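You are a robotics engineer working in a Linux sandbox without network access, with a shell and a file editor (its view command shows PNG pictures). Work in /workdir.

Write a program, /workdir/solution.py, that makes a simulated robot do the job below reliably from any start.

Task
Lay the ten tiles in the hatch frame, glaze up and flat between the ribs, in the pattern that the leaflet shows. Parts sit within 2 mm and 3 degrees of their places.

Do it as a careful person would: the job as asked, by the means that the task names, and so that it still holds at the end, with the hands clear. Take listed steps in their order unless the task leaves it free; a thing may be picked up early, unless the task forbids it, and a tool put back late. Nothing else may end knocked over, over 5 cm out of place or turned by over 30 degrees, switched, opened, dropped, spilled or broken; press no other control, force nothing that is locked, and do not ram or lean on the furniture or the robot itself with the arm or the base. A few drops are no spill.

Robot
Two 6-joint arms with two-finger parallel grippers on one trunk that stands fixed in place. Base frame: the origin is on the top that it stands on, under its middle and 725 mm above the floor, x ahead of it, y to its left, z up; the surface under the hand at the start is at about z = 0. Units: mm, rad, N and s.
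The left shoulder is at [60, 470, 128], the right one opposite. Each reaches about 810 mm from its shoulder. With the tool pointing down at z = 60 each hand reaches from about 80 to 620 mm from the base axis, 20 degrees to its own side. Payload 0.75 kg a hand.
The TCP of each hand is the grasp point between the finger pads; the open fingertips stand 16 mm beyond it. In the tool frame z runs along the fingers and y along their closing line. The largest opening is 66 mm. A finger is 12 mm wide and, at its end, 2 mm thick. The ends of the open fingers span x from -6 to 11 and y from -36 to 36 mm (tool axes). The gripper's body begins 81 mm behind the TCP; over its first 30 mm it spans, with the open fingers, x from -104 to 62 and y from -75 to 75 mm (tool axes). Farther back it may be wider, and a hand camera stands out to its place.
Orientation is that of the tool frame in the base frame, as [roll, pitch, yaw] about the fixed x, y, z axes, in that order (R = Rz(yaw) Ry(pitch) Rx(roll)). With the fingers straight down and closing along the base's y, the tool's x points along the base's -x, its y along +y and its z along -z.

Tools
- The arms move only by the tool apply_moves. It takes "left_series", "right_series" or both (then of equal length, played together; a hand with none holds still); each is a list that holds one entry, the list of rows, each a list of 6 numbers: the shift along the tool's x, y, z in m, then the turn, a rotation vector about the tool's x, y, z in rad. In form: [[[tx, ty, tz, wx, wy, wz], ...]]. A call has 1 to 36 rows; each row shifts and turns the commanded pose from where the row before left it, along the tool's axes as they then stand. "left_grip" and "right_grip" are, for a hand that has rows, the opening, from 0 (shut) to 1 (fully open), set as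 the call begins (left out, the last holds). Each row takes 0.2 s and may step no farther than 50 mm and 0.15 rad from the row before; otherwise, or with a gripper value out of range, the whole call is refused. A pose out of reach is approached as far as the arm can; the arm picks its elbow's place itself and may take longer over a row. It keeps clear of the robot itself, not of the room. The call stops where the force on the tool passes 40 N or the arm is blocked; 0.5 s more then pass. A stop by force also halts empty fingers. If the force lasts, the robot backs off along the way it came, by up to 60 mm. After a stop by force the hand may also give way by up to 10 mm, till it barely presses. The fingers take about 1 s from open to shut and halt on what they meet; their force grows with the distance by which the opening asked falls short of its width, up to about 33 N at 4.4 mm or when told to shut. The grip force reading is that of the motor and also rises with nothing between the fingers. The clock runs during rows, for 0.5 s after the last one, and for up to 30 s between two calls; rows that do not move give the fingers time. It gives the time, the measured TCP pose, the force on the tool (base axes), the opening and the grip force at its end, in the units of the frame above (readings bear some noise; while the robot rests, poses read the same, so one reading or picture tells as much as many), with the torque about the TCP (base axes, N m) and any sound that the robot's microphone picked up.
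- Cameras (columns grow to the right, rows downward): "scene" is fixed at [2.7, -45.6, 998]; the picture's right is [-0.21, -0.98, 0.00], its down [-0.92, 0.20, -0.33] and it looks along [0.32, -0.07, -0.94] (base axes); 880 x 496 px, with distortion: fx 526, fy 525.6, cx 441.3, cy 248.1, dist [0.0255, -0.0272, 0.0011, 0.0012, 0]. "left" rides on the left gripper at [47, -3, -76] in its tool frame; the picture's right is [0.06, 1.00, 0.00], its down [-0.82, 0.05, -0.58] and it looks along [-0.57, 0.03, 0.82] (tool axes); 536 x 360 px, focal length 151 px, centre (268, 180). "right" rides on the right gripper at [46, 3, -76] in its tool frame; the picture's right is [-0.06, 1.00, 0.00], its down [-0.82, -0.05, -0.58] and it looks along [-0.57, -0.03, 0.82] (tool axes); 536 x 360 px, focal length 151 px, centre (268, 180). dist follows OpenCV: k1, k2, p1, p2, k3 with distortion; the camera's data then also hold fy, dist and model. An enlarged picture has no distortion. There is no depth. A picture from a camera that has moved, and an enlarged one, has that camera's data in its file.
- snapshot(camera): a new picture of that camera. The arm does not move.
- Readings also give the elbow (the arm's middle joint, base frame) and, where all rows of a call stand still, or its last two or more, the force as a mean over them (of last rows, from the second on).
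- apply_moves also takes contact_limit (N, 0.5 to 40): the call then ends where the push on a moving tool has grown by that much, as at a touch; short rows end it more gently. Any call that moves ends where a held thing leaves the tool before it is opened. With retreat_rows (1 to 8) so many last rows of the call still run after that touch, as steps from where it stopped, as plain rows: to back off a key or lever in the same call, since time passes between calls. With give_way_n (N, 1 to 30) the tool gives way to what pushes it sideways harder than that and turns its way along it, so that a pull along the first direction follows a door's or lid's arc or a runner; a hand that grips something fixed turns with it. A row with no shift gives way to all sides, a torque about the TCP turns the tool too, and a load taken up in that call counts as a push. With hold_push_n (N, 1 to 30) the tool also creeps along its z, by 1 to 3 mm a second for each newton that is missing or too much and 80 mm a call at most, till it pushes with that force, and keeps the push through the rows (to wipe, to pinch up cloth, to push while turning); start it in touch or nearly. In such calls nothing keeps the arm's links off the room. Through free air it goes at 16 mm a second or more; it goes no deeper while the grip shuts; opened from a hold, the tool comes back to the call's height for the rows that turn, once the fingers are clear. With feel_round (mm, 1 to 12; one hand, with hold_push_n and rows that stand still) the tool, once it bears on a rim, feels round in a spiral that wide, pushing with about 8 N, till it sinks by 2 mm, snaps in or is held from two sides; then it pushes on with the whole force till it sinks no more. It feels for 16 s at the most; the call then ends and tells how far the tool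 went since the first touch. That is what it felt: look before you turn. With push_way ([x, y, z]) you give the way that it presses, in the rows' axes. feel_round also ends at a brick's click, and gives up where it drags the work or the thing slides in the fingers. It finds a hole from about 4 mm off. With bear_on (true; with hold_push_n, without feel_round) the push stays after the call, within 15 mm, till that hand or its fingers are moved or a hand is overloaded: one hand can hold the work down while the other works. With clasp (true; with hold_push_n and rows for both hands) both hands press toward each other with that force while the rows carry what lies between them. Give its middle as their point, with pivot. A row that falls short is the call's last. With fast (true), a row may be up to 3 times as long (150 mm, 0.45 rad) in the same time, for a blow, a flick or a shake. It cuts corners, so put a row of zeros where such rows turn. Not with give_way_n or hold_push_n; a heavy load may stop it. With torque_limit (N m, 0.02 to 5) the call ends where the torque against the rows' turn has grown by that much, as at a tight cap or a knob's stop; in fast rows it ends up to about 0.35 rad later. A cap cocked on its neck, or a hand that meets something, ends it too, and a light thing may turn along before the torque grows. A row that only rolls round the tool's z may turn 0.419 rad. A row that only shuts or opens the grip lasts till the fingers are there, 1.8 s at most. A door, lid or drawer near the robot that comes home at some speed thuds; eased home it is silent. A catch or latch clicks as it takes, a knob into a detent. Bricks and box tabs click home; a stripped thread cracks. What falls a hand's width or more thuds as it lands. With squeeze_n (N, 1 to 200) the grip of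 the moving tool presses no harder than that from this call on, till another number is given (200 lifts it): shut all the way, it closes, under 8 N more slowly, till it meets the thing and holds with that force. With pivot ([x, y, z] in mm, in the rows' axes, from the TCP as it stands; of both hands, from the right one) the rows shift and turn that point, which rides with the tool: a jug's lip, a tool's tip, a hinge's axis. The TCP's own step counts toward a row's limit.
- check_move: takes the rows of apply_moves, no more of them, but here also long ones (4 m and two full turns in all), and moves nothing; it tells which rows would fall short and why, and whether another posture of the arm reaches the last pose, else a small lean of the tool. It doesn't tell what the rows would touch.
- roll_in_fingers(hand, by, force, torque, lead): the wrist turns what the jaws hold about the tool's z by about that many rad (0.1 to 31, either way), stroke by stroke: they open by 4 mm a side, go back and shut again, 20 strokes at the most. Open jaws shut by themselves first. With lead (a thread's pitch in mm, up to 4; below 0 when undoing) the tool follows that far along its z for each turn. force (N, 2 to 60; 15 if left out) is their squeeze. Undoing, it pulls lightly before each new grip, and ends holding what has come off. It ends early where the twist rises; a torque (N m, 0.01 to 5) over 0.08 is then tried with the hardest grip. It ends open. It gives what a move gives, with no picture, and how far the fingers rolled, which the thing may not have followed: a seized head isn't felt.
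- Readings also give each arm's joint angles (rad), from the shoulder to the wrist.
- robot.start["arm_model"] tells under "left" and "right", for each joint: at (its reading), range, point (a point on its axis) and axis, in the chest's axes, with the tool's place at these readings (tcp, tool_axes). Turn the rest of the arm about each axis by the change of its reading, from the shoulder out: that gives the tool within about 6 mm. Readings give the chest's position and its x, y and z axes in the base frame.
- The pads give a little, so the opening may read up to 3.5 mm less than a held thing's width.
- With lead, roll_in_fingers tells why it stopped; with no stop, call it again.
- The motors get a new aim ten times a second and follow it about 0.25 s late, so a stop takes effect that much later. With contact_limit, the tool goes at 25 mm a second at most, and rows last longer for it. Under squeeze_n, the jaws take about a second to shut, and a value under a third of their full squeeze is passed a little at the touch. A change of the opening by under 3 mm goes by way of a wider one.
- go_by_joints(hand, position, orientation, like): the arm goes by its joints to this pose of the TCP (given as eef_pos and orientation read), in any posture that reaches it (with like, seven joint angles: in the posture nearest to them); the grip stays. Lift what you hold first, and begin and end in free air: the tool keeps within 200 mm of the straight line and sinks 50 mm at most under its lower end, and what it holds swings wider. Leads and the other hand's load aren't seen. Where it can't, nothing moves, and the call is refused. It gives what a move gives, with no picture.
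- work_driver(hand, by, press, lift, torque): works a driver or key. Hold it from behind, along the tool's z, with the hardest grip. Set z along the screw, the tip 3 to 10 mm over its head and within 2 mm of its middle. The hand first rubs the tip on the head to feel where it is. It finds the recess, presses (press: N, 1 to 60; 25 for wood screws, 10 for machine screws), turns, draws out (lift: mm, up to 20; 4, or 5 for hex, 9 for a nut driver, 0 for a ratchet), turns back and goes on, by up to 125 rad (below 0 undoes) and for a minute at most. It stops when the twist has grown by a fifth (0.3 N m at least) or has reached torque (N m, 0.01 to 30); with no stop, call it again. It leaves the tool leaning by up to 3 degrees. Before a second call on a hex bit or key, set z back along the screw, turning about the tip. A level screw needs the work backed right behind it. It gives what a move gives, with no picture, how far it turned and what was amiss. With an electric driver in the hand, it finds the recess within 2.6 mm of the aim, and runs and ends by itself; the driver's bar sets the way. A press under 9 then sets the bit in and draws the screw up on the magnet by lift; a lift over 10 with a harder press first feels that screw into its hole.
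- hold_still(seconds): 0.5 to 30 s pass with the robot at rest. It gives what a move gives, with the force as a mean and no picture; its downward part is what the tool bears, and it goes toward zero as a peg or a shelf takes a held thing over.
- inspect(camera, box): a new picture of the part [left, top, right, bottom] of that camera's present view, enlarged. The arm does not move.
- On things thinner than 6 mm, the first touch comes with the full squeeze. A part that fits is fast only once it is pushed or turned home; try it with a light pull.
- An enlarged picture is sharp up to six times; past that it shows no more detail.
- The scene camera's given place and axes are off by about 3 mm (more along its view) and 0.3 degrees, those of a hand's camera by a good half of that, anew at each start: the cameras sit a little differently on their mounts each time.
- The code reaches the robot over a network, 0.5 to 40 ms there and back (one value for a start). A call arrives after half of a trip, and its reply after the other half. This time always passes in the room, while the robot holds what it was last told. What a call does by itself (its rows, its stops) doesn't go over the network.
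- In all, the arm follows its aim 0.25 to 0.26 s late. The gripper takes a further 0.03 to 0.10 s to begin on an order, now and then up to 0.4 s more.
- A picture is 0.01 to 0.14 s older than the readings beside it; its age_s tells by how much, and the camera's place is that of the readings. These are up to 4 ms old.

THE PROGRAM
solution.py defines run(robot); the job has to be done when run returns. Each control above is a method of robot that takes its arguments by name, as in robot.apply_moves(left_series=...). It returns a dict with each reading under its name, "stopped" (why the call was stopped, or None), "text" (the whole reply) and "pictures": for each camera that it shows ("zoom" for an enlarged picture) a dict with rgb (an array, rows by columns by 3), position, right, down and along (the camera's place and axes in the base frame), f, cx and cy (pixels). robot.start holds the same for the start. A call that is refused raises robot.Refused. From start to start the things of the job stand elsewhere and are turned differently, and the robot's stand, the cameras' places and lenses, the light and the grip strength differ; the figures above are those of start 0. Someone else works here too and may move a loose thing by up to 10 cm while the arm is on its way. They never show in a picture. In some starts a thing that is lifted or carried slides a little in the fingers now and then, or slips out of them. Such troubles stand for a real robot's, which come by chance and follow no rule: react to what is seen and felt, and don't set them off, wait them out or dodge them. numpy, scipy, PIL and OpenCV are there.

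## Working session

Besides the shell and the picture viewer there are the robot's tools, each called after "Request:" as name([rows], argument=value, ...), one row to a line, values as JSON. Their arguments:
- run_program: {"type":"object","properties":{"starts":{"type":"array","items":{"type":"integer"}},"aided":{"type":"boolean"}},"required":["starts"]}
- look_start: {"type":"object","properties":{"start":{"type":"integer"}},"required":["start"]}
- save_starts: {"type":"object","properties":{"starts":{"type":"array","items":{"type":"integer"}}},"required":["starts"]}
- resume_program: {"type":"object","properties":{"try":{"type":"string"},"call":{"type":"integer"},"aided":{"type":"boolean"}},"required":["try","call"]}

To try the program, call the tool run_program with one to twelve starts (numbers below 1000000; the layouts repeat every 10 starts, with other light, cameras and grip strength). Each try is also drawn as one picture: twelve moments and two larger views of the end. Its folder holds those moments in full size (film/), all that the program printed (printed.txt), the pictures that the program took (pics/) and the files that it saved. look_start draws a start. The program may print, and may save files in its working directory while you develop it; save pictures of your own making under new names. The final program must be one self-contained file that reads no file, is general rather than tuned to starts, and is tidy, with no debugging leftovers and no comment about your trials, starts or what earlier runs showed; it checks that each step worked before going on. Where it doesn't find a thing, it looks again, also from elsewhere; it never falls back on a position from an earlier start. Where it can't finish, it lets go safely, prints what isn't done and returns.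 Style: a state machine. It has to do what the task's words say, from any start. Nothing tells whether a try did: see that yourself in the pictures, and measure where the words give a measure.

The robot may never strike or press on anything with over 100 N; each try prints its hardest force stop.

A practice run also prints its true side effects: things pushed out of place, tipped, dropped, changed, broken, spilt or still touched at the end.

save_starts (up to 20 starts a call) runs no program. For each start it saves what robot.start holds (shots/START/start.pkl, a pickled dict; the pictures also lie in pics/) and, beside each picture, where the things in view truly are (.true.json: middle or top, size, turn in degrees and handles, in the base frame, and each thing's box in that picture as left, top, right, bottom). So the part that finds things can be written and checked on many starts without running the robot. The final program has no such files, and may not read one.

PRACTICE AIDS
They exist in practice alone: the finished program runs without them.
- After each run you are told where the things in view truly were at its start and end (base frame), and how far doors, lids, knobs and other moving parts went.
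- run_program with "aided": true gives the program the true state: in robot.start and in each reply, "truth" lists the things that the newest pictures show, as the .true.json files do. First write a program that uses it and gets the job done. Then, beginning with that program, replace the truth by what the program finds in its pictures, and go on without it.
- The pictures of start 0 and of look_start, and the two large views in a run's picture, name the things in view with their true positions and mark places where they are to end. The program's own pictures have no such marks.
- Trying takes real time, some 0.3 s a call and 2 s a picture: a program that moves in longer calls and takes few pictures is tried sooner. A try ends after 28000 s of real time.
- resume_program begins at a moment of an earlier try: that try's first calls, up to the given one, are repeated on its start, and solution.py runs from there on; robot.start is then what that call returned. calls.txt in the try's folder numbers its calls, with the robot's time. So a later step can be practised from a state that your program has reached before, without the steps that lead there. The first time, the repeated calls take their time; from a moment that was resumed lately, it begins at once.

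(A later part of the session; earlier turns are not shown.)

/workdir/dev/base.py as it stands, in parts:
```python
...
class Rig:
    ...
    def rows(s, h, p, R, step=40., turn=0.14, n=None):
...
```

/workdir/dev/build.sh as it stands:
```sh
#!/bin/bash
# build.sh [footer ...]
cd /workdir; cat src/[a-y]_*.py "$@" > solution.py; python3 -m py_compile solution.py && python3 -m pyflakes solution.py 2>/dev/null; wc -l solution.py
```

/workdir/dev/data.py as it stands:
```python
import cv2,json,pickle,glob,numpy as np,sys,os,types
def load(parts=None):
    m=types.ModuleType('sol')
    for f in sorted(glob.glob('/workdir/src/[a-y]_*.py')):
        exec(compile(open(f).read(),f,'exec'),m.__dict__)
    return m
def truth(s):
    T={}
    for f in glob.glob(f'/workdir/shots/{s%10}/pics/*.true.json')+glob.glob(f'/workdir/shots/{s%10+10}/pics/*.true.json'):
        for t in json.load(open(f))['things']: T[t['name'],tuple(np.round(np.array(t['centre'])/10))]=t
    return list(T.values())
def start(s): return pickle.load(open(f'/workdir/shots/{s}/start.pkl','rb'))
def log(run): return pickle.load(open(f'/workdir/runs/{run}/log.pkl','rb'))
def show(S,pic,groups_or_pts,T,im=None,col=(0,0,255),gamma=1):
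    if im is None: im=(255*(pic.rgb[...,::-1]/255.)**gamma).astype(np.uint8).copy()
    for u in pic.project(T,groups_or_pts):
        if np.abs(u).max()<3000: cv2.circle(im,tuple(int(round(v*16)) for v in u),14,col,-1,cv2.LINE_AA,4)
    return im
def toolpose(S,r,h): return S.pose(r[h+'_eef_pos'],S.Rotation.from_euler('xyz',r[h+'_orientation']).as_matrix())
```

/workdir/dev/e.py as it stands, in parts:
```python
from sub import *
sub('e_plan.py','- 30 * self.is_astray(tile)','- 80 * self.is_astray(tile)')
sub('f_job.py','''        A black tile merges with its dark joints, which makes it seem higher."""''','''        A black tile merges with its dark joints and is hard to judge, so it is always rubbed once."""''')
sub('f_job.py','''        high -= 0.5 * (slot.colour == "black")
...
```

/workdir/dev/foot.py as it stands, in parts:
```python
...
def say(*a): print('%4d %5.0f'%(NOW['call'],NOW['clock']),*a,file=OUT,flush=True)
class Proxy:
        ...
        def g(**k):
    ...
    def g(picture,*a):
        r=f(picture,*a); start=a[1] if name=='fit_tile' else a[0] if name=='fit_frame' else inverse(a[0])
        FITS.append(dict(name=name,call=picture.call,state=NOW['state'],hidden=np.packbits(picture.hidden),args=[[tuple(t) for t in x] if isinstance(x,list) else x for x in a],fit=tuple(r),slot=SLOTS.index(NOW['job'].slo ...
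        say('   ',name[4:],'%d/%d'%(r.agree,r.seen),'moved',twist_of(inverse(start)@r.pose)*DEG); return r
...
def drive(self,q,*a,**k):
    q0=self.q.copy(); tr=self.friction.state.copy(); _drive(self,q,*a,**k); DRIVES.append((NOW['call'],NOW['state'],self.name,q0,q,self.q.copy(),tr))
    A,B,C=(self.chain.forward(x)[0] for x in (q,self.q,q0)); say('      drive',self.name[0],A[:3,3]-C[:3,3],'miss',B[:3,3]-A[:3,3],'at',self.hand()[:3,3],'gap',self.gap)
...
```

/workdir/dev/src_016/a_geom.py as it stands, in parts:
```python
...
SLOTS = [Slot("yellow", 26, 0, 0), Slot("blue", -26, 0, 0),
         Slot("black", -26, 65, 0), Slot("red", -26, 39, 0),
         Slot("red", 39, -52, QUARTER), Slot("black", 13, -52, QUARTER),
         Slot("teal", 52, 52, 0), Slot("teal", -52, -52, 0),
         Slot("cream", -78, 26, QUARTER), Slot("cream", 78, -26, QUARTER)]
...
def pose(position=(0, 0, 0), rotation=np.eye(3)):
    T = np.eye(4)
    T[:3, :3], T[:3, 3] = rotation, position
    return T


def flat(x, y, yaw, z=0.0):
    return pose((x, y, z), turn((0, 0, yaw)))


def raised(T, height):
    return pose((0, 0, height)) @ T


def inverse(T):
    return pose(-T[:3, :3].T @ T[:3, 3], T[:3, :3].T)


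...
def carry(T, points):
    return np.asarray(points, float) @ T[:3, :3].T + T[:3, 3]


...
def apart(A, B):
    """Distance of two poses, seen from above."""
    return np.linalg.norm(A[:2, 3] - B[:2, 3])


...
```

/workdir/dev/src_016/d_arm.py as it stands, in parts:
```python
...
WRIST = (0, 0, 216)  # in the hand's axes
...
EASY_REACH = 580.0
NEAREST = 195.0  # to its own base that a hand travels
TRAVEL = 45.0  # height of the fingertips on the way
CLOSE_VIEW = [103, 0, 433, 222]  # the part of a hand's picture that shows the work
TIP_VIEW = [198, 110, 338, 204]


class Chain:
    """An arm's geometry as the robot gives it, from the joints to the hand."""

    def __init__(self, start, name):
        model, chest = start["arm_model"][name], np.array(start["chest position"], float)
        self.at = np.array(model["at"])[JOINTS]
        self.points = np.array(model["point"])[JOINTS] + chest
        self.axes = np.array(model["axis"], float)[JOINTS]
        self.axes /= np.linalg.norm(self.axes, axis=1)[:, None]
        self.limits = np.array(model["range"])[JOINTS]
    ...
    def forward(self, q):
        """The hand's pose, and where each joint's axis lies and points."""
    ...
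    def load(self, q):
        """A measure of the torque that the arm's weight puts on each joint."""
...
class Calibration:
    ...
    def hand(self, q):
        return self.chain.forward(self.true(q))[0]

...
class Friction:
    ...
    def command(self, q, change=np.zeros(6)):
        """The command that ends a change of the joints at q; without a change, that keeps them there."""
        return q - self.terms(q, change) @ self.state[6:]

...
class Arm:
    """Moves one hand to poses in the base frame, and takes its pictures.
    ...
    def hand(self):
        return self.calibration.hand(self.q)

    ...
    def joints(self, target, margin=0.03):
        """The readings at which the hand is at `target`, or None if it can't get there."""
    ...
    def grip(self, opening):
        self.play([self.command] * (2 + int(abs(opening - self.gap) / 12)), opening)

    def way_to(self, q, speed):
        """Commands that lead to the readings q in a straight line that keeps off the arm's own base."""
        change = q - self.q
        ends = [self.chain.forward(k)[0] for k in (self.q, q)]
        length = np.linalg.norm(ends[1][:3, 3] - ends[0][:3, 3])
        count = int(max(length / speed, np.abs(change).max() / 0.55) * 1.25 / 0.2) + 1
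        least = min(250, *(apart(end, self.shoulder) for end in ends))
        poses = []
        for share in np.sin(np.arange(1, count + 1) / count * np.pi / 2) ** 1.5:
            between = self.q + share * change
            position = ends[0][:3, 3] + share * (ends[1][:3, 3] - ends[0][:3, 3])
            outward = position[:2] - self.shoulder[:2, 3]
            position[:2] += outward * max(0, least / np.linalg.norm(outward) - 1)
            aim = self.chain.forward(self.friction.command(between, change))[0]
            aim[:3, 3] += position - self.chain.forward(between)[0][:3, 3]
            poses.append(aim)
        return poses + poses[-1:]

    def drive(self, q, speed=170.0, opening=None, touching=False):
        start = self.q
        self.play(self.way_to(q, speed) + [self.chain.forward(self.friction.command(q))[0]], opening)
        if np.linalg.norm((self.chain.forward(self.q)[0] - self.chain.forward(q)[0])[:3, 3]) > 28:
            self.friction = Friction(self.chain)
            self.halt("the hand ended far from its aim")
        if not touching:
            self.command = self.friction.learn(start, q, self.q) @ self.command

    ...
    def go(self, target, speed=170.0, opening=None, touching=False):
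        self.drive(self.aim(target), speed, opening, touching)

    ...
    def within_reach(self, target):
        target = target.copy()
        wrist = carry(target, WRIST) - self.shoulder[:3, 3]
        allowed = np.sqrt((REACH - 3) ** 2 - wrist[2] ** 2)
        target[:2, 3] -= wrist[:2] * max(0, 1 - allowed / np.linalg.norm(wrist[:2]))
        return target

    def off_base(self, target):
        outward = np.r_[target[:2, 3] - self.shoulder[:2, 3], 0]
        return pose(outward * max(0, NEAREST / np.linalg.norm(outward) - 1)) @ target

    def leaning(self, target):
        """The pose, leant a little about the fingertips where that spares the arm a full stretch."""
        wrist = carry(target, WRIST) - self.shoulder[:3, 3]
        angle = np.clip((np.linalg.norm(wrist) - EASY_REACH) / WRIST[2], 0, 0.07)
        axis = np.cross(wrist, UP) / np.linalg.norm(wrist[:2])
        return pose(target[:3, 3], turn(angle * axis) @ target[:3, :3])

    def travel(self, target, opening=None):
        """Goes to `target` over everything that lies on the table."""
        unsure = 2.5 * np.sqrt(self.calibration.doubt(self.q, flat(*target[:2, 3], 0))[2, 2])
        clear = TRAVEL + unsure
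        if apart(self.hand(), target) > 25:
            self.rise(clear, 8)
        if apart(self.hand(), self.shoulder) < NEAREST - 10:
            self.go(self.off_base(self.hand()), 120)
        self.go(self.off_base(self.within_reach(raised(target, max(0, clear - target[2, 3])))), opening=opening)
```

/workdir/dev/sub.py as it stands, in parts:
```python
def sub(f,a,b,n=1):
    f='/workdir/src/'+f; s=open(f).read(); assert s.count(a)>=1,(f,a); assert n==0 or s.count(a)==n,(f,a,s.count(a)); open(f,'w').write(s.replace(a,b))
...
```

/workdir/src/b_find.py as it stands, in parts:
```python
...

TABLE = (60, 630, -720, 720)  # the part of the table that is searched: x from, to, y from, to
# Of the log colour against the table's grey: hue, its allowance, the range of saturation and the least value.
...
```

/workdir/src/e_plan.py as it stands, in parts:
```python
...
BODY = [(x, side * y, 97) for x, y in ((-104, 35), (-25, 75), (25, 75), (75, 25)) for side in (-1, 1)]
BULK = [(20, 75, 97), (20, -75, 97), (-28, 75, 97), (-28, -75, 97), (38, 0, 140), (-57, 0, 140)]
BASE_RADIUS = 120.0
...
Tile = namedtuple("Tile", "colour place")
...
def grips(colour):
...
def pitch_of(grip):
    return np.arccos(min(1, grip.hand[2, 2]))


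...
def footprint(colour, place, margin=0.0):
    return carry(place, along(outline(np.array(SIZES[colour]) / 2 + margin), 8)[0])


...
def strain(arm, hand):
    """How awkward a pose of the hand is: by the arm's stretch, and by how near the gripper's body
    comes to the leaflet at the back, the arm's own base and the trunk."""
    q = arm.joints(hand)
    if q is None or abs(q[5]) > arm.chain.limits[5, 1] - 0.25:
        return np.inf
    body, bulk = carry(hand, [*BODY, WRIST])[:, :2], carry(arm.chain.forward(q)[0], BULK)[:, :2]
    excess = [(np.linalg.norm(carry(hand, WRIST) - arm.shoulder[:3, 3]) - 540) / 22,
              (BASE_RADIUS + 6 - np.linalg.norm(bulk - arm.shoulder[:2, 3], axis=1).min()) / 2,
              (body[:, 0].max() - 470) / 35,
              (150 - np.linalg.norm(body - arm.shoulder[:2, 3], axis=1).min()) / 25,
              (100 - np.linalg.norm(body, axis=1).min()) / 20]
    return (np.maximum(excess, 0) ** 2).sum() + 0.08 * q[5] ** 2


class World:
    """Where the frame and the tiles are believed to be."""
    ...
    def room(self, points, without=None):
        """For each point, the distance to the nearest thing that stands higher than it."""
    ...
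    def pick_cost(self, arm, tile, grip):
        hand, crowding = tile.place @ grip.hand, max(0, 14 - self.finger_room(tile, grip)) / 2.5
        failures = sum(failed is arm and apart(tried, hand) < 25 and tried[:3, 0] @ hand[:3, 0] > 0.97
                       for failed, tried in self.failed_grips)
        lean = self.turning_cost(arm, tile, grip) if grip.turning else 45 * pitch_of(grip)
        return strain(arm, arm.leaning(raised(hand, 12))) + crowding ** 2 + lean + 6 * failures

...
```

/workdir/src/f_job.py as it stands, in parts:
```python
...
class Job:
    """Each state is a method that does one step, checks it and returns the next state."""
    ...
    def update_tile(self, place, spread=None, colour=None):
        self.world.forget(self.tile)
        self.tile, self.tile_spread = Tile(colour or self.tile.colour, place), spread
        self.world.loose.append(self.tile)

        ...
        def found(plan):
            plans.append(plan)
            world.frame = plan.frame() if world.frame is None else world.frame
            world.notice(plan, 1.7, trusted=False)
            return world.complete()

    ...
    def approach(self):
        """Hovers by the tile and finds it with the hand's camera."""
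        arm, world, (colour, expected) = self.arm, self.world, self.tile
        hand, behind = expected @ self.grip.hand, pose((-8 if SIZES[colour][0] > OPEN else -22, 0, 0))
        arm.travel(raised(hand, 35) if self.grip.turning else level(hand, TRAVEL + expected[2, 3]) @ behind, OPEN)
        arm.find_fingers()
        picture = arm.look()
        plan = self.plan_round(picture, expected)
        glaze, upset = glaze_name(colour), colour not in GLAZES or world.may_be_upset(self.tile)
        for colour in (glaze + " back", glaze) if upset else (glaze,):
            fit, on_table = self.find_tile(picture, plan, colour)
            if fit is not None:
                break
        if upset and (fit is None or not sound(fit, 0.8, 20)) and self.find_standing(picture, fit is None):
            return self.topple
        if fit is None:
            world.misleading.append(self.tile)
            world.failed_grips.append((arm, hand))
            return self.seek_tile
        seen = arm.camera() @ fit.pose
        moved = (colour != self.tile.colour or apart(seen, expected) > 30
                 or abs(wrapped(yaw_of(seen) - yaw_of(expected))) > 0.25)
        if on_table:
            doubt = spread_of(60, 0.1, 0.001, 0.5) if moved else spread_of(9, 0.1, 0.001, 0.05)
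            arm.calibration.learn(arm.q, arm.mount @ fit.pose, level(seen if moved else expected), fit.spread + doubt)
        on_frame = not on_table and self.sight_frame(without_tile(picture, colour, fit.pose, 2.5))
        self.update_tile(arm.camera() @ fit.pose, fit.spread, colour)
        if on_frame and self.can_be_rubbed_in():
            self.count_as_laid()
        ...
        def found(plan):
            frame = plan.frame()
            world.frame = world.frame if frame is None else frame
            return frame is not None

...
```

View /workdir/v/a.png

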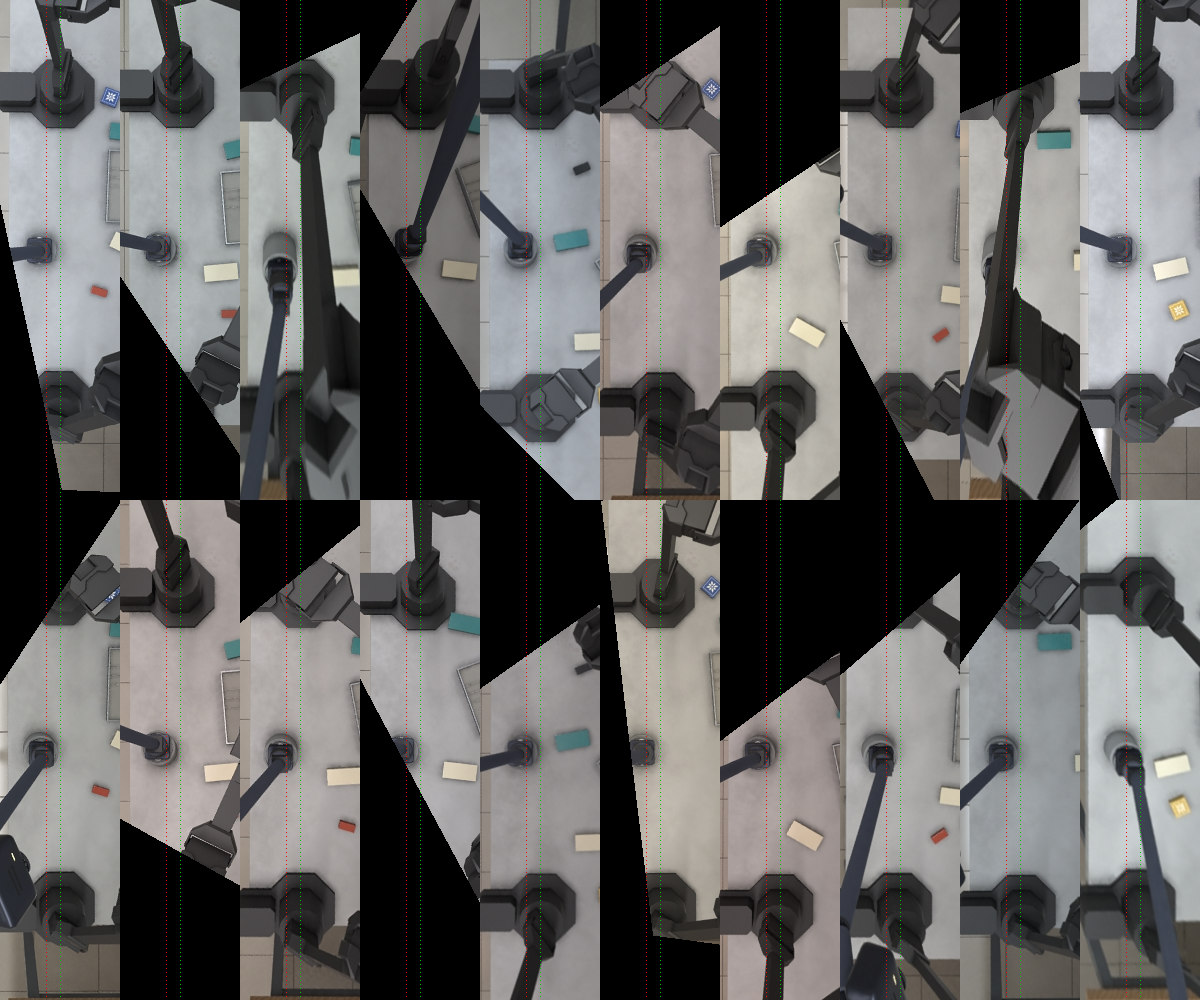

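```bash
cd /workdir/dev; rm -rf src_020; cp -r ../src src_020; cat sub.py; python3 - <<'EOF'
from sub import *
sub('b_find','TABLE = (60, 630,','TABLE = (0, 630,')
sub('d_arm','''NEAREST = 195.0  # to its own base that a hand travels
''','''NEAREST = 195.0  # to its own base that a hand travels
TRUNK = np.eye(4)
# In the hand's axes: points of gripper and wrist, and how far each must keep from the trunk's axis.
GUARDS = np.array([(x, side * y, z, distance) for side in (-1, 1) for x, y, z, distance in (
    (-2, 39, 42, 73), (-3, 55, 108, 57), (53, 5, 131, 32), (-95, 5, 171, 35), (-49, 13, 252, 45), (73, 9, 269, 10))])
''')
sub('d_arm','''class Chain:
''','''def trunk_room(*hands):
    return min((np.linalg.norm(carry(hand, GUARDS[:, :3])[:, :2], axis=1) - GUARDS[:, 3]).min() for hand in hands)


def kept_off(target, post, distance):
    """The pose, shifted straight away from a post as far as it takes to keep a distance."""
    outward = np.r_[target[:2, 3] - post[:2, 3], 0]
    return pose(outward * max(0, distance / np.linalg.norm(outward) - 1)) @ target


class Chain:
''')
between('d_arm','    def way_to(self, q, speed):','    def drive(self, q,','''    def way_to(self, q, speed):
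        """Commands that lead to the readings q in a straight line that keeps off the arm's base and the trunk."""
        change = q - self.q
        ends = [self.chain.forward(k)[0] for k in (self.q, q)]
        length = np.linalg.norm(ends[1][:3, 3] - ends[0][:3, 3])
        count = int(max(length / speed, np.abs(change).max() / 0.55) * 1.25 / 0.2) + 1
        poses = []
        for share in np.sin(np.arange(1, count + 1) / count * np.pi / 2) ** 1.5:
            between = self.q + share * change
            point = pose(ends[0][:3, 3] + share * (ends[1][:3, 3] - ends[0][:3, 3]))
            for post, berth in ((self.shoulder, 250), (TRUNK, 230)):
                point = kept_off(point, post, min(berth, *(apart(end, post) for end in ends)))
            aim = self.chain.forward(self.friction.command(between, change))[0]
            aim[:3, 3] += point[:3, 3] - self.chain.forward(between)[0][:3, 3]
            poses.append(aim)
        return poses + poses[-1:]

''')
between('d_arm','    def off_base(self, target):','    def leaning(self, target):','''    def in_the_open(self, target):
        """The nearest pose at which the hand can turn without meeting its own base or the trunk."""
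        return kept_off(kept_off(target, self.shoulder, NEAREST), TRUNK, 150 * (1 + np.hypot(*target[:2, 2])))

    def off_trunk(self, target):
        """The nearest pose that clears the trunk, both truly and as the robot reckons."""
        q = self.joints(target)
        read = np.eye(4) if q is None else inverse(target) @ self.chain.forward(q)[0]
        while trunk_room(target, target @ read) < 6:
            target = kept_off(target, TRUNK, apart(target, TRUNK) + 3)
        return target

''')
sub('d_arm','''        if apart(self.hand(), self.shoulder) < NEAREST - 10:
            self.go(self.off_base(self.hand()), 120)
        self.go(self.off_base(self.within_reach(raised(target, max(0, clear - target[2, 3])))), opening=opening)
''','''        if apart(self.hand(), self.in_the_open(self.hand())) > 10:
            self.go(self.in_the_open(self.hand()), 120)
        target = kept_off(self.within_reach(raised(target, max(0, clear - target[2, 3]))), self.shoulder, NEAREST)
        self.go(self.in_the_open(target), opening=opening)
        if apart(self.off_trunk(target), self.in_the_open(target)) > 8:
            self.go(self.off_trunk(target), 80)
''')
sub('e_plan','''    body, bulk = carry(hand, [*BODY, WRIST])[:, :2], carry(arm.chain.forward(q)[0], BULK)[:, :2]
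''','''    read = arm.chain.forward(q)[0]
    body, bulk = carry(hand, [*BODY, WRIST])[:, :2], carry(read, BULK)[:, :2]
''')
sub('e_plan','''              (100 - np.linalg.norm(body, axis=1).min()) / 20]
''','''              (100 - np.linalg.norm(body, axis=1).min()) / 20,
              (14 - trunk_room(hand, read)) / 3]
''')
sub('f_job','''        arm.travel(raised(hand, 35) if self.grip.turning''','''        world.failed_grips.append((arm, hand))  # till the tile is found
        arm.travel(raised(hand, 35) if self.grip.turning''')
sub('f_job','''            world.failed_grips.append((arm, hand))
            return self.seek_tile
''','''            return self.seek_tile
        world.failed_grips.pop()
''')
EOF
cd ..; dev/build.sh dev/foot.py; awk 'length>120{print FILENAME": "FNR}' src/*.py; grep -n "off_base" src/*; cd dev; python3 t_plan.py
```

```text
def sub(f,a,b,n=1):
    f='/workdir/src/'+f; s=open(f).read(); assert s.count(a)>=1,(f,a); assert n==0 or s.count(a)==n,(f,a,s.count(a)); open(f,'w').write(s.replace(a,b))
def between(f,a,b,new):
    f='/workdir/src/'+f; s=open(f).read(); assert s.count(a)==1,(a,s.count(a)); i=s.index(a); j=s.index(b,i); open(f,'w').write(s[:i]+new+s[j:])
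1968 solution.py
src/d_arm.py:358:    def off_base(self, target):
src/d_arm.py:376:            self.go(self.off_base(self.hand()), 120)
src/d_arm.py:377:        self.go(self.off_base(self.within_reach(raised(target, max(0, clear - target[2, 3])))), opening=opening)
0 8s yelL r365 c0 via[160.  30.] | yelR r510 c0 >r340 c0 | bluR r151 c13 p8 >r379 c0 | blaR r321 c0 >r423 c0 | redL r366 c0 via[190.  45.] | redR r531 c0 >r405 c0 | redL r475 c0 via[175.  30.] | redR r513 c0 >r296 c0 | blaR r339 c0 >r317 c1 | teaR r501 c0 >r362 c1 | teaL r601 c19 via[190.  15.] | teaR r502 c0 >r372 c1 | creR r230 c0 >r437 c1 | creR r409 c5 >r285 c1
1 6s yelL r442 c0 via[295.  45.] | yelR r566 c3 >r377 c0 | bluR r261 c0 >r423 c0 | blaR r224 c0 >r455 c0 | redL r315 c0 via[295.  30.] | redR r553 c1 >r442 c0 | redL r522 c0 via[295.  30.] | redR r553 c1 >r342 c0 | blaR r312 c0 >r366 c1 | teaR r552 c1 >r384 c1 | teaL r570 c19 p8 >r568 c2 | creR r247 c0 >r481 c1 | creR r356 c0 >r319 c1
2 6s yelL r401 c0 via[175. -15.] | yelR r469 c0 >r413 c0 | bluR r263 c0 >r461 c0 | blaR r269 c0 >r489 c0 | redR r591 c4 >r477 c0 | redL r280 c0 via[175. -15.] | redR r469 c0 >r382 c0 | blaR r389 c1 >r407 c1 | teaR r560 c2 >r416 c2 | teaL r489 c3 >r557 c3 | creR r257 c0 >r519 c1 | creR r360 c1 >r355 c1
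3 8s yelL r445 c0 via[160. -45.] | yelR r437 c0 >r345 c0 | bluR r248 c0 >r395 c0 | blaR r335 c0 >r417 c0 | redR r582 c3 >r407 c0 | redL r382 c0 via[175. -30.] | redR r455 c0 >r320 c0 | blaR r466 c5 >r346 c1 | teaR r541 c0 >r341 c2 | teaL r510 c5 via[175.  15.] | teaR r498 c0 >r410 c1 | creR r349 c0 >r452 c1 | creR r157 c12 >r288 c1
4 6s yelL r201 c1 >r498 c0 | bluR r391 c0 via[160.  60.] | bluL r422 c0 >r480 c0 | blaR r254 c0 via[160.  45.] | blaL r437 c0 >r543 c2 | redL r283 c0 >r518 c1 | redL r446 c7 >r455 c1 | blaR r561 c9 via[160.  60.] | blaL r422 c0 >r445 c1 | teaL r249 c0 >r556 c3 | teaL r419 c6 >r423 c1 | creL r511 c1 >r494 c3 | creR r428 c1 >r547 c2
5 8s yelL r404 c0 via[175.  15.] | yelR r498 c0 >r347 c0 | bluR r155 c16 p17 via[190. -15.] | bluR r473 c0 >r389 c0 | blaR r240 c0 >r429 c0 | redL r313 c0 via[190.   0.] | redR r488 c0 >r412 c0 | redL r565 c6 via[190.   0.] | redR r488 c0 >r306 c0 | blaR r443 c8 >r328 c1 | teaR r570 c3 >r364 c1 | teaL r462 c2 via[190.  15.] | teaR r502 c0 >r386 c1 | creR r247 c0 >r447 c1 | creR r411 c4 >r290 c1
6 7s yelL r306 c0 >r497 c0 | bluR r381 c0 via[160.  30.] | bluL r451 c0 >r460 c0 | blaR r489 c0 via[160.  30.] | blaL r451 c0 >r510 c0 | redL r243 c0 >r490 c0 | redL r377 c0 >r474 c0 | blaR r417 c3 via[160.  30.] | blaL r451 c0 >r453 c1 | teaL r234 c0 >r552 c2 | teaL r449 c8 >r405 c1 | creR r414 c0 via[160.   0.] | creL r481 c0 >r448 c1 | creR r549 c11 >r517 c1
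7 8s yelL r334 c0 via[160.   0.] | yelR r481 c0 >r451 c0 | bluR r224 c0 >r493 c0 | blaR r298 c0 >r532 c0 | redL r249 c0 via[175. -30.] | redR r455 c0 >r516 c0 | redL r431 c0 via[175. -30.] | redR r455 c0 >r411 c0 | blaR r457 c3 >r433 c1 | teaL r378 c0 via[160.   0.] | teaR r481 c0 >r465 c1 | teaL r467 c6 >r530 c2 | creR r313 c0 >r551 c2 | creR r396 c3 >r394 c1
8 9s yelL r461 c1 via[190. -45.] | yelR r445 c0 >r411 c0 | bluR r209 c0 >r454 c0 | blaR r313 c0 >r491 c1 | redL r348 c0 via[175. -30.] | redR r455 c0 >r476 c0 | redL r601 c10 via[175. -30.] | redR r455 c0 >r372 c0 | blaR r349 c0 >r395 c1 | teaR r545 c1 >r423 c1 | teaL r568 c18 via[190.   0.] | teaR r488 c0 >r454 c1 | creR r433 c7 LEAF27 >r512 c1 | creR r173 c15 p17 via[190. -15.] | creR r473 c0 >r353 c1
9 9s yelL r316 c0 via[175. -45.] | yelR r440 c0 >r421 c0 | bluR r218 c0 >r463 c0 | blaR r268 c0 >r502 c0 | redL r402 c0 via[175. -45.] | redR r440 c0 >r486 c0 | redL r428 c0 via[175. -45.] | redR r440 c0 >r380 c0 | blaR r373 c1 LEAF33 >r403 c1 | teaR r530 c1 >r435 c1 | teaL r478 c3 via[175.   0.] | teaR r484 c0 >r460 c1 | creR r340 c0 >r521 c1 | creR r380 c1 >r364 c1Traceback (most recent call last):
  File "<stdin>", line 2, in <module>
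  File "/workdir/dev/sub.py", line 2, in sub
    f='/workdir/src/'+f; s=open(f).read(); assert s.count(a)>=1,(f,a); assert n==0 or s.count(a)==n,(f,a,s.count(a)); open(f,'w').write(s.replace(a,b))
                           ~~~~^^^
FileNotFoundError: [Errno 2] No such file or directory: '/workdir/src/b_find'
```

```bash
cd /workdir/dev; python3 t_plan.py > /tmp/plan_old.txt; python3 - <<'EOF'
from sub import *
sub('b_find.py','TABLE = (60, 630,','TABLE = (0, 630,')
sub('d_arm.py','''NEAREST = 195.0  # to its own base that a hand travels
''','''NEAREST = 195.0  # to its own base that a hand travels
TRUNK = np.eye(4)
# In the hand's axes: points of gripper and wrist, and how far each must keep from the trunk's axis.
GUARDS = np.array([(x, side * y, z, distance) for side in (-1, 1) for x, y, z, distance in (
    (-2, 39, 42, 73), (-3, 55, 108, 57), (53, 5, 131, 32), (-95, 5, 171, 35), (-49, 13, 252, 45), (73, 9, 269, 10))])
''')
sub('d_arm.py','''class Chain:
''','''def trunk_room(*hands):
    return min((np.linalg.norm(carry(hand, GUARDS[:, :3])[:, :2], axis=1) - GUARDS[:, 3]).min() for hand in hands)


def kept_off(target, post, distance):
    """The pose, shifted straight away from a post as far as it takes to keep a distance."""
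    outward = np.r_[target[:2, 3] - post[:2, 3], 0]
    return pose(outward * max(0, distance / np.linalg.norm(outward) - 1)) @ target


class Chain:
''')
between('d_arm.py','    def way_to(self, q, speed):','    def drive(self, q,','''    def way_to(self, q, speed):
        """Commands that lead to the readings q in a straight line that keeps off the arm's base and the trunk."""
        change = q - self.q
        ends = [self.chain.forward(k)[0] for k in (self.q, q)]
        length = np.linalg.norm(ends[1][:3, 3] - ends[0][:3, 3])
        count = int(max(length / speed, np.abs(change).max() / 0.55) * 1.25 / 0.2) + 1
        poses = []
        for share in np.sin(np.arange(1, count + 1) / count * np.pi / 2) ** 1.5:
            between = self.q + share * change
            point = pose(ends[0][:3, 3] + share * (ends[1][:3, 3] - ends[0][:3, 3]))
            for post, berth in ((self.shoulder, 250), (TRUNK, 230)):
                point = kept_off(point, post, min(berth, *(apart(end, post) for end in ends)))
            aim = self.chain.forward(self.friction.command(between, change))[0]
            aim[:3, 3] += point[:3, 3] - self.chain.forward(between)[0][:3, 3]
            poses.append(aim)
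        return poses + poses[-1:]

''')
between('d_arm.py','    def off_base(self, target):','    def leaning(self, target):','''    def in_the_open(self, target):
        """The nearest pose at which the hand can turn without meeting its own base or the trunk."""
        return kept_off(kept_off(target, self.shoulder, NEAREST), TRUNK, 150 * (1 + np.hypot(*target[:2, 2])))

    def off_trunk(self, target):
        """The nearest pose that clears the trunk, both truly and as the robot reckons."""
        q = self.joints(target)
        read = np.eye(4) if q is None else inverse(target) @ self.chain.forward(q)[0]
        while trunk_room(target, target @ read) < 6:
            target = kept_off(target, TRUNK, apart(target, TRUNK) + 3)
        return target

''')
sub('d_arm.py','''        if apart(self.hand(), self.shoulder) < NEAREST - 10:
            self.go(self.off_base(self.hand()), 120)
        self.go(self.off_base(self.within_reach(raised(target, max(0, clear - target[2, 3])))), opening=opening)
''','''        if apart(self.hand(), self.in_the_open(self.hand())) > 10:
            self.go(self.in_the_open(self.hand()), 120)
        target = kept_off(self.within_reach(raised(target, max(0, clear - target[2, 3]))), self.shoulder, NEAREST)
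        self.go(self.in_the_open(target), opening=opening)
        if apart(self.off_trunk(target), self.in_the_open(target)) > 8:
            self.go(self.off_trunk(target), 80)
''')
sub('e_plan.py','''    body, bulk = carry(hand, [*BODY, WRIST])[:, :2], carry(arm.chain.forward(q)[0], BULK)[:, :2]
''','''    read = arm.chain.forward(q)[0]
    body, bulk = carry(hand, [*BODY, WRIST])[:, :2], carry(read, BULK)[:, :2]
''')
sub('e_plan.py','''              (100 - np.linalg.norm(body, axis=1).min()) / 20]
''','''              (100 - np.linalg.norm(body, axis=1).min()) / 20,
              (14 - trunk_room(hand, read)) / 3]
''')
sub('f_job.py','''        arm.travel(raised(hand, 35) if self.grip.turning''','''        world.failed_grips.append((arm, hand))  # till the tile is found
        arm.travel(raised(hand, 35) if self.grip.turning''')
sub('f_job.py','''            world.failed_grips.append((arm, hand))
            return self.seek_tile
''','''            return self.seek_tile
        world.failed_grips.pop()
''')
EOF
cd ..; dev/build.sh dev/foot.py; awk 'length>120{print FILENAME": "FNR}' src/*.py; grep -n "off_base" src/*; cd dev; python3 t_plan.py > /tmp/plan_new.txt; diff <(cut -d' ' -f3- /tmp/plan_old.txt | tr '|' '\n') <(cut -d' ' -f3- /tmp/plan_new.txt| tr '|' '\n')
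cat > t_moved.py <<'EOF'
from data import *; import time
S=load(); globals().update(S.__dict__)
class R: pass
rng=np.random.default_rng(1); rows=[]
for s in range(10):
    r=R(); r.start=start(s); arms=[Arm(r,'left'),Arm(r,'right')]; W=World(); tr=truth(s)
    t=[t for t in tr if 'frame' in t['name']][0]; W.frame=flat(*t['centre'][:2],np.radians(t['yaw']))@pose((0,-8.5,0))
    lf=[t for t in tr if 'leaf' in t['name']][0]; LF=flat(*lf['centre'][:2],np.radians(lf['yaw']))
    cols={'square tile':['yellow','blue'],'narrow tile':['black','red']*2,'long tile':['teal','cream']*2}
    T=[Tile(cols[t['name']].pop(),flat(*t['centre'][:2],np.radians(t['yaw']))) for t in tr if t['name'] in cols and cols[t['name']]]
    for t in T:
        W.loose=[o for o in T if o is not t]
        for k in range(6):
            a=rng.uniform(0,6.3); P=pose(rng.uniform(40,100)*np.array([np.cos(a),np.sin(a),0]))@t.place@flat(0,0,rng.uniform(-.6,.6)); F=footprint(t.colour,P)
            L=carry(inverse(LF),F)
            if W.room(F).min()<5 or np.linalg.norm(F[:,:2],axis=1).min()<52 or min(np.linalg.norm(F[:,:2]-a.shoulder[:2,3],axis=1).min() for a in arms)<108 or ((L[:,1]>-100)&(np.abs(L[:,0])<215)).any(): continue
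            m=Tile(t.colour,P); c,arm,g=min(((W.pick_cost(arm,m,g),arm,g) for arm in arms for g in grips(t.colour)),key=lambda x:x[0]); H=arm.leaning(P@g.hand)
            B=carry(inverse(LF)@H,BODY); leaf=np.hypot(np.maximum(0,-96+.5*B[:,2]-B[:,1]),np.maximum(0,np.abs(B[:,0])-210)).min()
            base=np.linalg.norm(carry(H,BULK)[:,:2]-arm.shoulder[:2,3],axis=1).min()-BASE_RADIUS
            rows.append((c,s,t.colour,P[0,3],P[1,3],apart(P,arm.shoulder),np.degrees(pitch_of(g)),trunk_room(H),base,leaf))
print(len(rows),'inf',sum(np.isinf(r[0]) for r in rows),'trunk<5',sum(r[7]<5 for r in rows),'base<0',sum(r[8]<0 for r in rows),'leaf<8',sum(r[9]<8 for r in rows))
for r in sorted(rows,reverse=True):
    if np.isinf(r[0]) or r[7]<8 or r[8]<0 or r[9]<8: print('c%.0f s%d %s (%.0f,%.0f) r%.0f p%.0f trunk %.0f base %.0f leaf %.0f'%r)
EOF
python3 t_moved.py
```

```text
1995 solution.py
447 inf 0 trunk<5 1 base<0 1 leaf<8 4
c136 s0 cream (163,-364) r148 p26 trunk 314 base -15 leaf 299
c39 s9 teal (62,90) r380 p0 trunk -2 base 184 leaf 499
c16 s3 black (533,-278) r511 p0 trunk 495 base 313 leaf 5
c13 s3 black (518,-201) r531 p0 trunk 444 base 350 leaf 8
c5 s9 cream (470,-541) r417 p0 trunk 613 base 222 leaf 0
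c3 s9 black (457,-337) r419 p0 trunk 465 base 221 leaf 6
```

```bash
cd /workdir; cat > dev/exp_trunk.py <<'EOF'

# ======== development: puts tiles by the trunk on purpose
TODO=set(SLOTS); RNG=np.random.default_rng(int(time.time())); SP={'near':False}
_choose=Job.choose
def choose(self):
    r=_choose(self)
    if r.__name__=='approach' and self.slot in TODO: self.direct=False
    return r
choose.__name__='choose'; Job.choose=choose
_free=World.free_place
def free_place(w,arm,taker,colour,grip):
    slot=NOW['job'].slot
    if slot in TODO:
        TODO.discard(slot); found=[]
        for k in range(60):
            b,yaw=RNG.uniform(-1,1),RNG.uniform(-np.pi,np.pi)
            for r in range(60,150,3):
                P=flat(r*np.cos(b),r*np.sin(b),yaw); q=arm.joints(P@grip.hand); F=footprint(colour,P)
                if q is None or abs(q[5])>arm.chain.limits[5,1]-.3: break
                if trunk_room(P@grip.hand,arm.chain.forward(q)[0])>8 and np.linalg.norm(F[:,:2],axis=1).min()>55:
                    if w.room(F).min()>12: found.append((r,P))
                    break
            if len(found)>=4: break
        if found:
            r,P=min(found,key=lambda f:f[0]); say('SPOIL',r); SP['near']=True; return P
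    return _free(w,arm,taker,colour,grip)
World.free_place=free_place
_down=Job.set_down
def set_down(self):
    r=_down(self)
    if SP['near'] and r.__name__=='choose' and RNG.random()<.6:
        self.update_tile(kept_off(self.tile.place,TRUNK,apart(self.tile.place,TRUNK)+RNG.uniform(40,90))@flat(0,0,RNG.uniform(-.5,.5)))
    SP['near']=False
    return r
set_down.__name__='set_down'; Job.set_down=set_down
EOF
dev/build.sh dev/foot.py dev/exp_trunk.py
```

```text
2030 solution.py
```

Request:
run_program(starts=[2310,125,127,128], aided=true)

```text
start 2310: the program ran to its end; ended at 1314 s after 752 calls; force stops 0; side effects: none; picture: runs/023_start2310/film.png
truly, at the start (base frame, mm): hatch frame middle [294.0, -190.0, 7.0], turned -88.0 degrees; long tile middle [260.0, -356.0, 5.0], turned 5.0 degrees; long tile middle [522.0, 86.0, 5.0], turned -60.0 degrees; long tile middle [469.0, -467.0, 5.0], turned -67.0 degrees; long tile middle [266.0, -13.0, 5.0], turned 25.0 degrees; square tile middle [211.0, -460.0, 5.0], turned -70.0 degrees; square tile middle [287.0, 184.0, 5.0], turned -63.0 degrees; narrow tile middle [351.0, 94.0, 5.0], turned -97.0 degrees; narrow tile middle [375.0, -346.0, 5.0], turned 15.0 degrees; narrow tile middle [181.0, 125.0, 5.0], turned 17.0 degrees; narrow tile middle [380.0, -445.0, 5.0], turned -12.0 degrees; leaflet middle [667.0, -254.0, 133.0], turned -86.0 degrees
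truly, at the end (base frame, mm): hatch frame middle [294.0, -190.0, 7.0], turned -88.0 degrees; long tile middle [340.0, -240.0, 13.0], turned -88.0 degrees; long tile middle [232.0, -140.0, 13.0], turned 92.0 degrees; long tile middle [309.0, -112.0, 13.0], turned 2.0 degrees; long tile middle [262.0, -269.0, 13.0], turned -178.0 degrees; square tile middle [285.0, -165.0, 13.0], turned 92.0 degrees; square tile middle [286.0, -216.0, 13.0], turned -88.0 degrees; narrow tile middle [349.0, -162.0, 13.0], turned -88.0 degrees; narrow tile middle [234.0, -231.0, 13.0], turned -178.0 degrees; narrow tile middle [323.0, -163.0, 13.0], turned -88.0 degrees; narrow tile middle [83.0, 59.0, 5.0], turned -42.0 degrees
set_down was interrupted: out of reach
set_down was interrupted: out of reach
Not done: no tile was seen seated for black at (13, -52)

start 125: the program ran to its end; ended at 248 s after 138 calls; force stops 0; side effects: ht tile is still touched; picture: runs/023_start125/film.png
truly, at the start (base frame, mm): hatch frame middle [305.0, -189.0, 7.0], turned -94.0 degrees; long tile middle [289.0, -378.0, 5.0], turned -5.0 degrees; long tile middle [423.0, 185.0, 5.0], turned -53.0 degrees; long tile middle [467.0, -527.0, 5.0], turned -90.0 degrees; long tile middle [314.0, 40.0, 5.0], turned 28.0 degrees; square tile middle [214.0, -488.0, 5.0], turned -49.0 degrees; square tile middle [291.0, 139.0, 5.0], turned -83.0 degrees; narrow tile middle [459.0, 70.0, 5.0], turned -105.0 degrees; narrow tile middle [489.0, -358.0, 5.0], turned 26.0 degrees; narrow tile middle [290.0, 257.0, 5.0], turned -26.0 degrees; narrow tile middle [283.0, -560.0, 5.0], turned -8.0 degrees; leaflet middle [659.0, -221.0, 133.0], turned -89.0 degrees
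truly, at the end (base frame, mm): hatch frame middle [305.0, -189.0, 7.0], turned -94.0 degrees; long tile middle [289.0, -378.0, 5.0], turned -5.0 degrees; long tile middle [423.0, 185.0, 5.0], turned -53.0 degrees; long tile middle [467.0, -527.0, 5.0], turned -90.0 degrees; long tile middle [314.0, 40.0, 5.0], turned 28.0 degrees; square tile middle [214.0, -488.0, 5.0], turned -49.0 degrees; square tile middle [56.0, 73.0, 54.0], turned 18.0 degrees; narrow tile middle [459.0, 70.0, 5.0], turned -105.0 degrees; narrow tile middle [489.0, -358.0, 5.0], turned 26.0 degrees; narrow tile middle [290.0, 257.0, 5.0], turned -26.0 degrees; narrow tile middle [283.0, -560.0, 5.0], turned -8.0 degrees
carry_over was interrupted: out of reach
carry_over was interrupted: out of reach
carry_over was interrupted: out of reach
set_down was interrupted: out of reach
set_down was interrupted: out of reach
set_down was interrupted: out of reach
set_down was interrupted: out of reach
set_down was interrupted: out of reach
set_down was interrupted: out of reach
set_down was interrupted: out of reach
set_down was interrupted: out of reach
set_down was interrupted: out of reach
set_down was interrupted: out of reach
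set_down was interrupted: out of reach
set_down was interrupted: out of reach
set_down was interrupted: out of reach
set_down was interrupted: out of reach
set_down was interrupted: out of reach
set_down was interrupted: out of reach
set_down was interrupted: out of reach
set_down was interrupted: out of reach
set_down was interrupted: out of reach
set_down was interrupted: out of reach
set_down was interrupted: out of reach
set_down was interrupted: out of reach
set_down was interrupted: out of reach
set_down was interrupted: out of reach
set_down was interrupted: out of reach
set_down was interrupted: out of reach
set_down was interrupted: out of reach
set_down was interrupted: out of reach
set_down was interrupted: out of reach
set_down was interrupted: out of reach
set_down was interrupted: out of reach
set_down was interrupted: out of reach
set_down was interrupted: out of reach
set_down was interrupted: out of reach
set_down was interrupted: out of reach
set_down was interrupted: out of reach
set_down was interrupted: out of reach
finish was interrupted: out of reach
finish was interrupted: out of reach
finish was interrupted: out of reach
Not done: no tile was seen seated for yellow at (26, 0), blue at (-26, 0), black at (-26, 65), red at (-26, 39), red at (39, -52), black at (13, -52), teal at (52, 52), teal at (-52, -52), cream at (-78, 26), cream at (78, -26)

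start 127: the program ran to its end; ended at 486 s after 294 calls; force stops 0; side effects: ht tile is still touched; picture: runs/023_start127/film.png
truly, at the start (base frame, mm): hatch frame middle [321.0, -71.0, 7.0], turned -87.0 degrees; long tile middle [296.0, -265.0, 5.0], turned 18.0 degrees; long tile middle [474.0, 254.0, 5.0], turned -105.0 degrees; long tile middle [448.0, -390.0, 5.0], turned -105.0 degrees; long tile middle [237.0, 136.0, 5.0], turned 7.0 degrees; square tile middle [255.0, -359.0, 5.0], turned -80.0 degrees; square tile middle [282.0, 220.0, 5.0], turned -99.0 degrees; narrow tile middle [370.0, 171.0, 5.0], turned -85.0 degrees; narrow tile middle [452.0, -236.0, 5.0], turned -17.0 degrees; narrow tile middle [185.0, 254.0, 5.0], turned -35.0 degrees; narrow tile middle [348.0, -392.0, 5.0], turned -23.0 degrees; leaflet middle [661.0, -113.0, 133.0], turned -96.0 degrees
truly, at the end (base frame, mm): hatch frame middle [321.0, -71.0, 7.0], turned -87.0 degrees; long tile middle [296.0, -265.0, 5.0], turned 18.0 degrees; long tile middle [474.0, 254.0, 5.0], turned -105.0 degrees; long tile middle [448.0, -390.0, 5.0], turned -105.0 degrees; long tile middle [237.0, 136.0, 5.0], turned 7.0 degrees; square tile middle [311.0, -45.0, 13.0], turned 93.0 degrees; square tile middle [313.0, -98.0, 13.0], turned -177.0 degrees; narrow tile middle [376.0, -42.0, 13.0], turned -87.0 degrees; narrow tile middle [66.0, 65.0, 49.0], turned -65.0 degrees; narrow tile middle [349.0, -43.0, 13.0], turned -87.0 degrees; narrow tile middle [73.0, -45.0, 5.0], turned -151.0 degrees
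set_down was interrupted: out of reach
set_down was interrupted: out of reach
set_down was interrupted: out of reach
set_down was interrupted: out of reach
set_down was interrupted: out of reach
set_down was interrupted: out of reach
set_down was interrupted: out of reach
set_down was interrupted: out of reach
set_down was interrupted: out of reach
set_down was interrupted: out of reach
set_down was interrupted: out of reach
set_down was interrupted: out of reach
set_down was interrupted: out of reach
set_down was interrupted: out of reach
set_down was interrupted: out of reach
set_down was interrupted: out of reach
set_down was interrupted: out of reach
set_down was interrupted: out of reach
set_down was interrupted: out of reach
set_down was interrupted: out of reach
set_down was interrupted: out of reach
set_down was interrupted: out of reach
set_down was interrupted: out of reach
set_down was interrupted: out of reach
set_down was interrupted: out of reach
set_down was interrupted: out of reach
set_down was interrupted: out of reach
set_down was interrupted: out of reach
set_down was interrupted: out of reach
set_down was interrupted: out of reach
set_down was interrupted: out of reach
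set_down was interrupted: out of reach
set_down was interrupted: out of reach
set_down was interrupted: out of reach
set_down was interrupted: out of reach
set_down was interrupted: out of reach
set_down was interrupted: out of reach
set_down was interrupted: out of reach
set_down was interrupted: out of reach
set_down was interrupted: out of reach
finish was interrupted: out of reach
finish was interrupted: out of reach
finish was interrupted: out of reach
Not done: no tile was seen seated for red at (39, -52), black at (13, -52), teal at (52, 52), teal at (-52, -52), cream at (-78, 26), cream at (78, -26)

start 128: the program ran to its end; ended at 661 s after 357 calls; force stops 0; side effects: ht tile is still touched; picture: runs/023_start128/film.png
truly, at the start (base frame, mm): hatch frame middle [351.0, -144.0, 7.0], turned -98.0 degrees; long tile middle [162.0, -330.0, 5.0], turned -2.0 degrees; long tile middle [525.0, 144.0, 5.0], turned -101.0 degrees; long tile middle [488.0, -403.0, 5.0], turned -92.0 degrees; long tile middle [272.0, 32.0, 5.0], turned -1.0 degrees; square tile middle [266.0, -433.0, 5.0], turned -110.0 degrees; square tile middle [422.0, 185.0, 5.0], turned -119.0 degrees; narrow tile middle [460.0, 21.0, 5.0], turned -77.0 degrees; narrow tile middle [402.0, -398.0, 5.0], turned -27.0 degrees; narrow tile middle [281.0, 201.0, 5.0], turned 14.0 degrees; narrow tile middle [370.0, -515.0, 5.0], turned 25.0 degrees; leaflet middle [641.0, -235.0, 133.0], turned -92.0 degrees
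truly, at the end (base frame, mm): hatch frame middle [351.0, -144.0, 7.0], turned -98.0 degrees; long tile middle [162.0, -330.0, 5.0], turned -2.0 degrees; long tile middle [525.0, 144.0, 5.0], turned -101.0 degrees; long tile middle [488.0, -403.0, 5.0], turned -92.0 degrees; long tile middle [272.0, 32.0, 5.0], turned -1.0 degrees; square tile middle [346.0, -117.0, 13.0], turned 83.0 degrees; square tile middle [340.0, -168.0, 13.0], turned 82.0 degrees; narrow tile middle [410.0, -125.0, 13.0], turned -98.0 degrees; narrow tile middle [66.0, 67.0, 47.0], turned -63.0 degrees; narrow tile middle [385.0, -122.0, 13.0], turned -97.0 degrees; narrow tile middle [90.0, 1.0, 5.0], turned -12.0 degrees
set_down was interrupted: out of reach
set_down was interrupted: out of reach
set_down was interrupted: out of reach
set_down was interrupted: out of reach
set_down was interrupted: out of reach
set_down was interrupted: out of reach
set_down was interrupted: out of reach
set_down was interrupted: out of reach
set_down was interrupted: out of reach
set_down was interrupted: out of reach
set_down was interrupted: out of reach
set_down was interrupted: out of reach
set_down was interrupted: out of reach
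set_down was interrupted: out of reach
set_down was interrupted: out of reach
set_down was interrupted: out of reach
set_down was interrupted: out of reach
set_down was interrupted: out of reach
set_down was interrupted: out of reach
set_down was interrupted: out of reach
set_down was interrupted: out of reach
set_down was interrupted: out of reach
set_down was interrupted: out of reach
set_down was interrupted: out of reach
set_down was interrupted: out of reach
set_down was interrupted: out of reach
set_down was interrupted: out of reach
set_down was interrupted: out of reach
set_down was interrupted: out of reach
set_down was interrupted: out of reach
set_down was interrupted: out of reach
set_down was interrupted: out of reach
set_down was interrupted: out of reach
set_down was interrupted: out of reach
set_down was interrupted: out of reach
set_down was interrupted: out of reach
set_down was interrupted: out of reach
set_down was interrupted: out of reach
set_down was interrupted: out of reach
set_down was interrupted: out of reach
finish was interrupted: out of reach
finish was interrupted: out of reach
finish was interrupted: out of reach
Not done: no tile was seen seated for red at (39, -52), black at (13, -52), teal at (52, 52), teal at (-52, -52), cream at (-78, 26), cream at (78, -26)
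```

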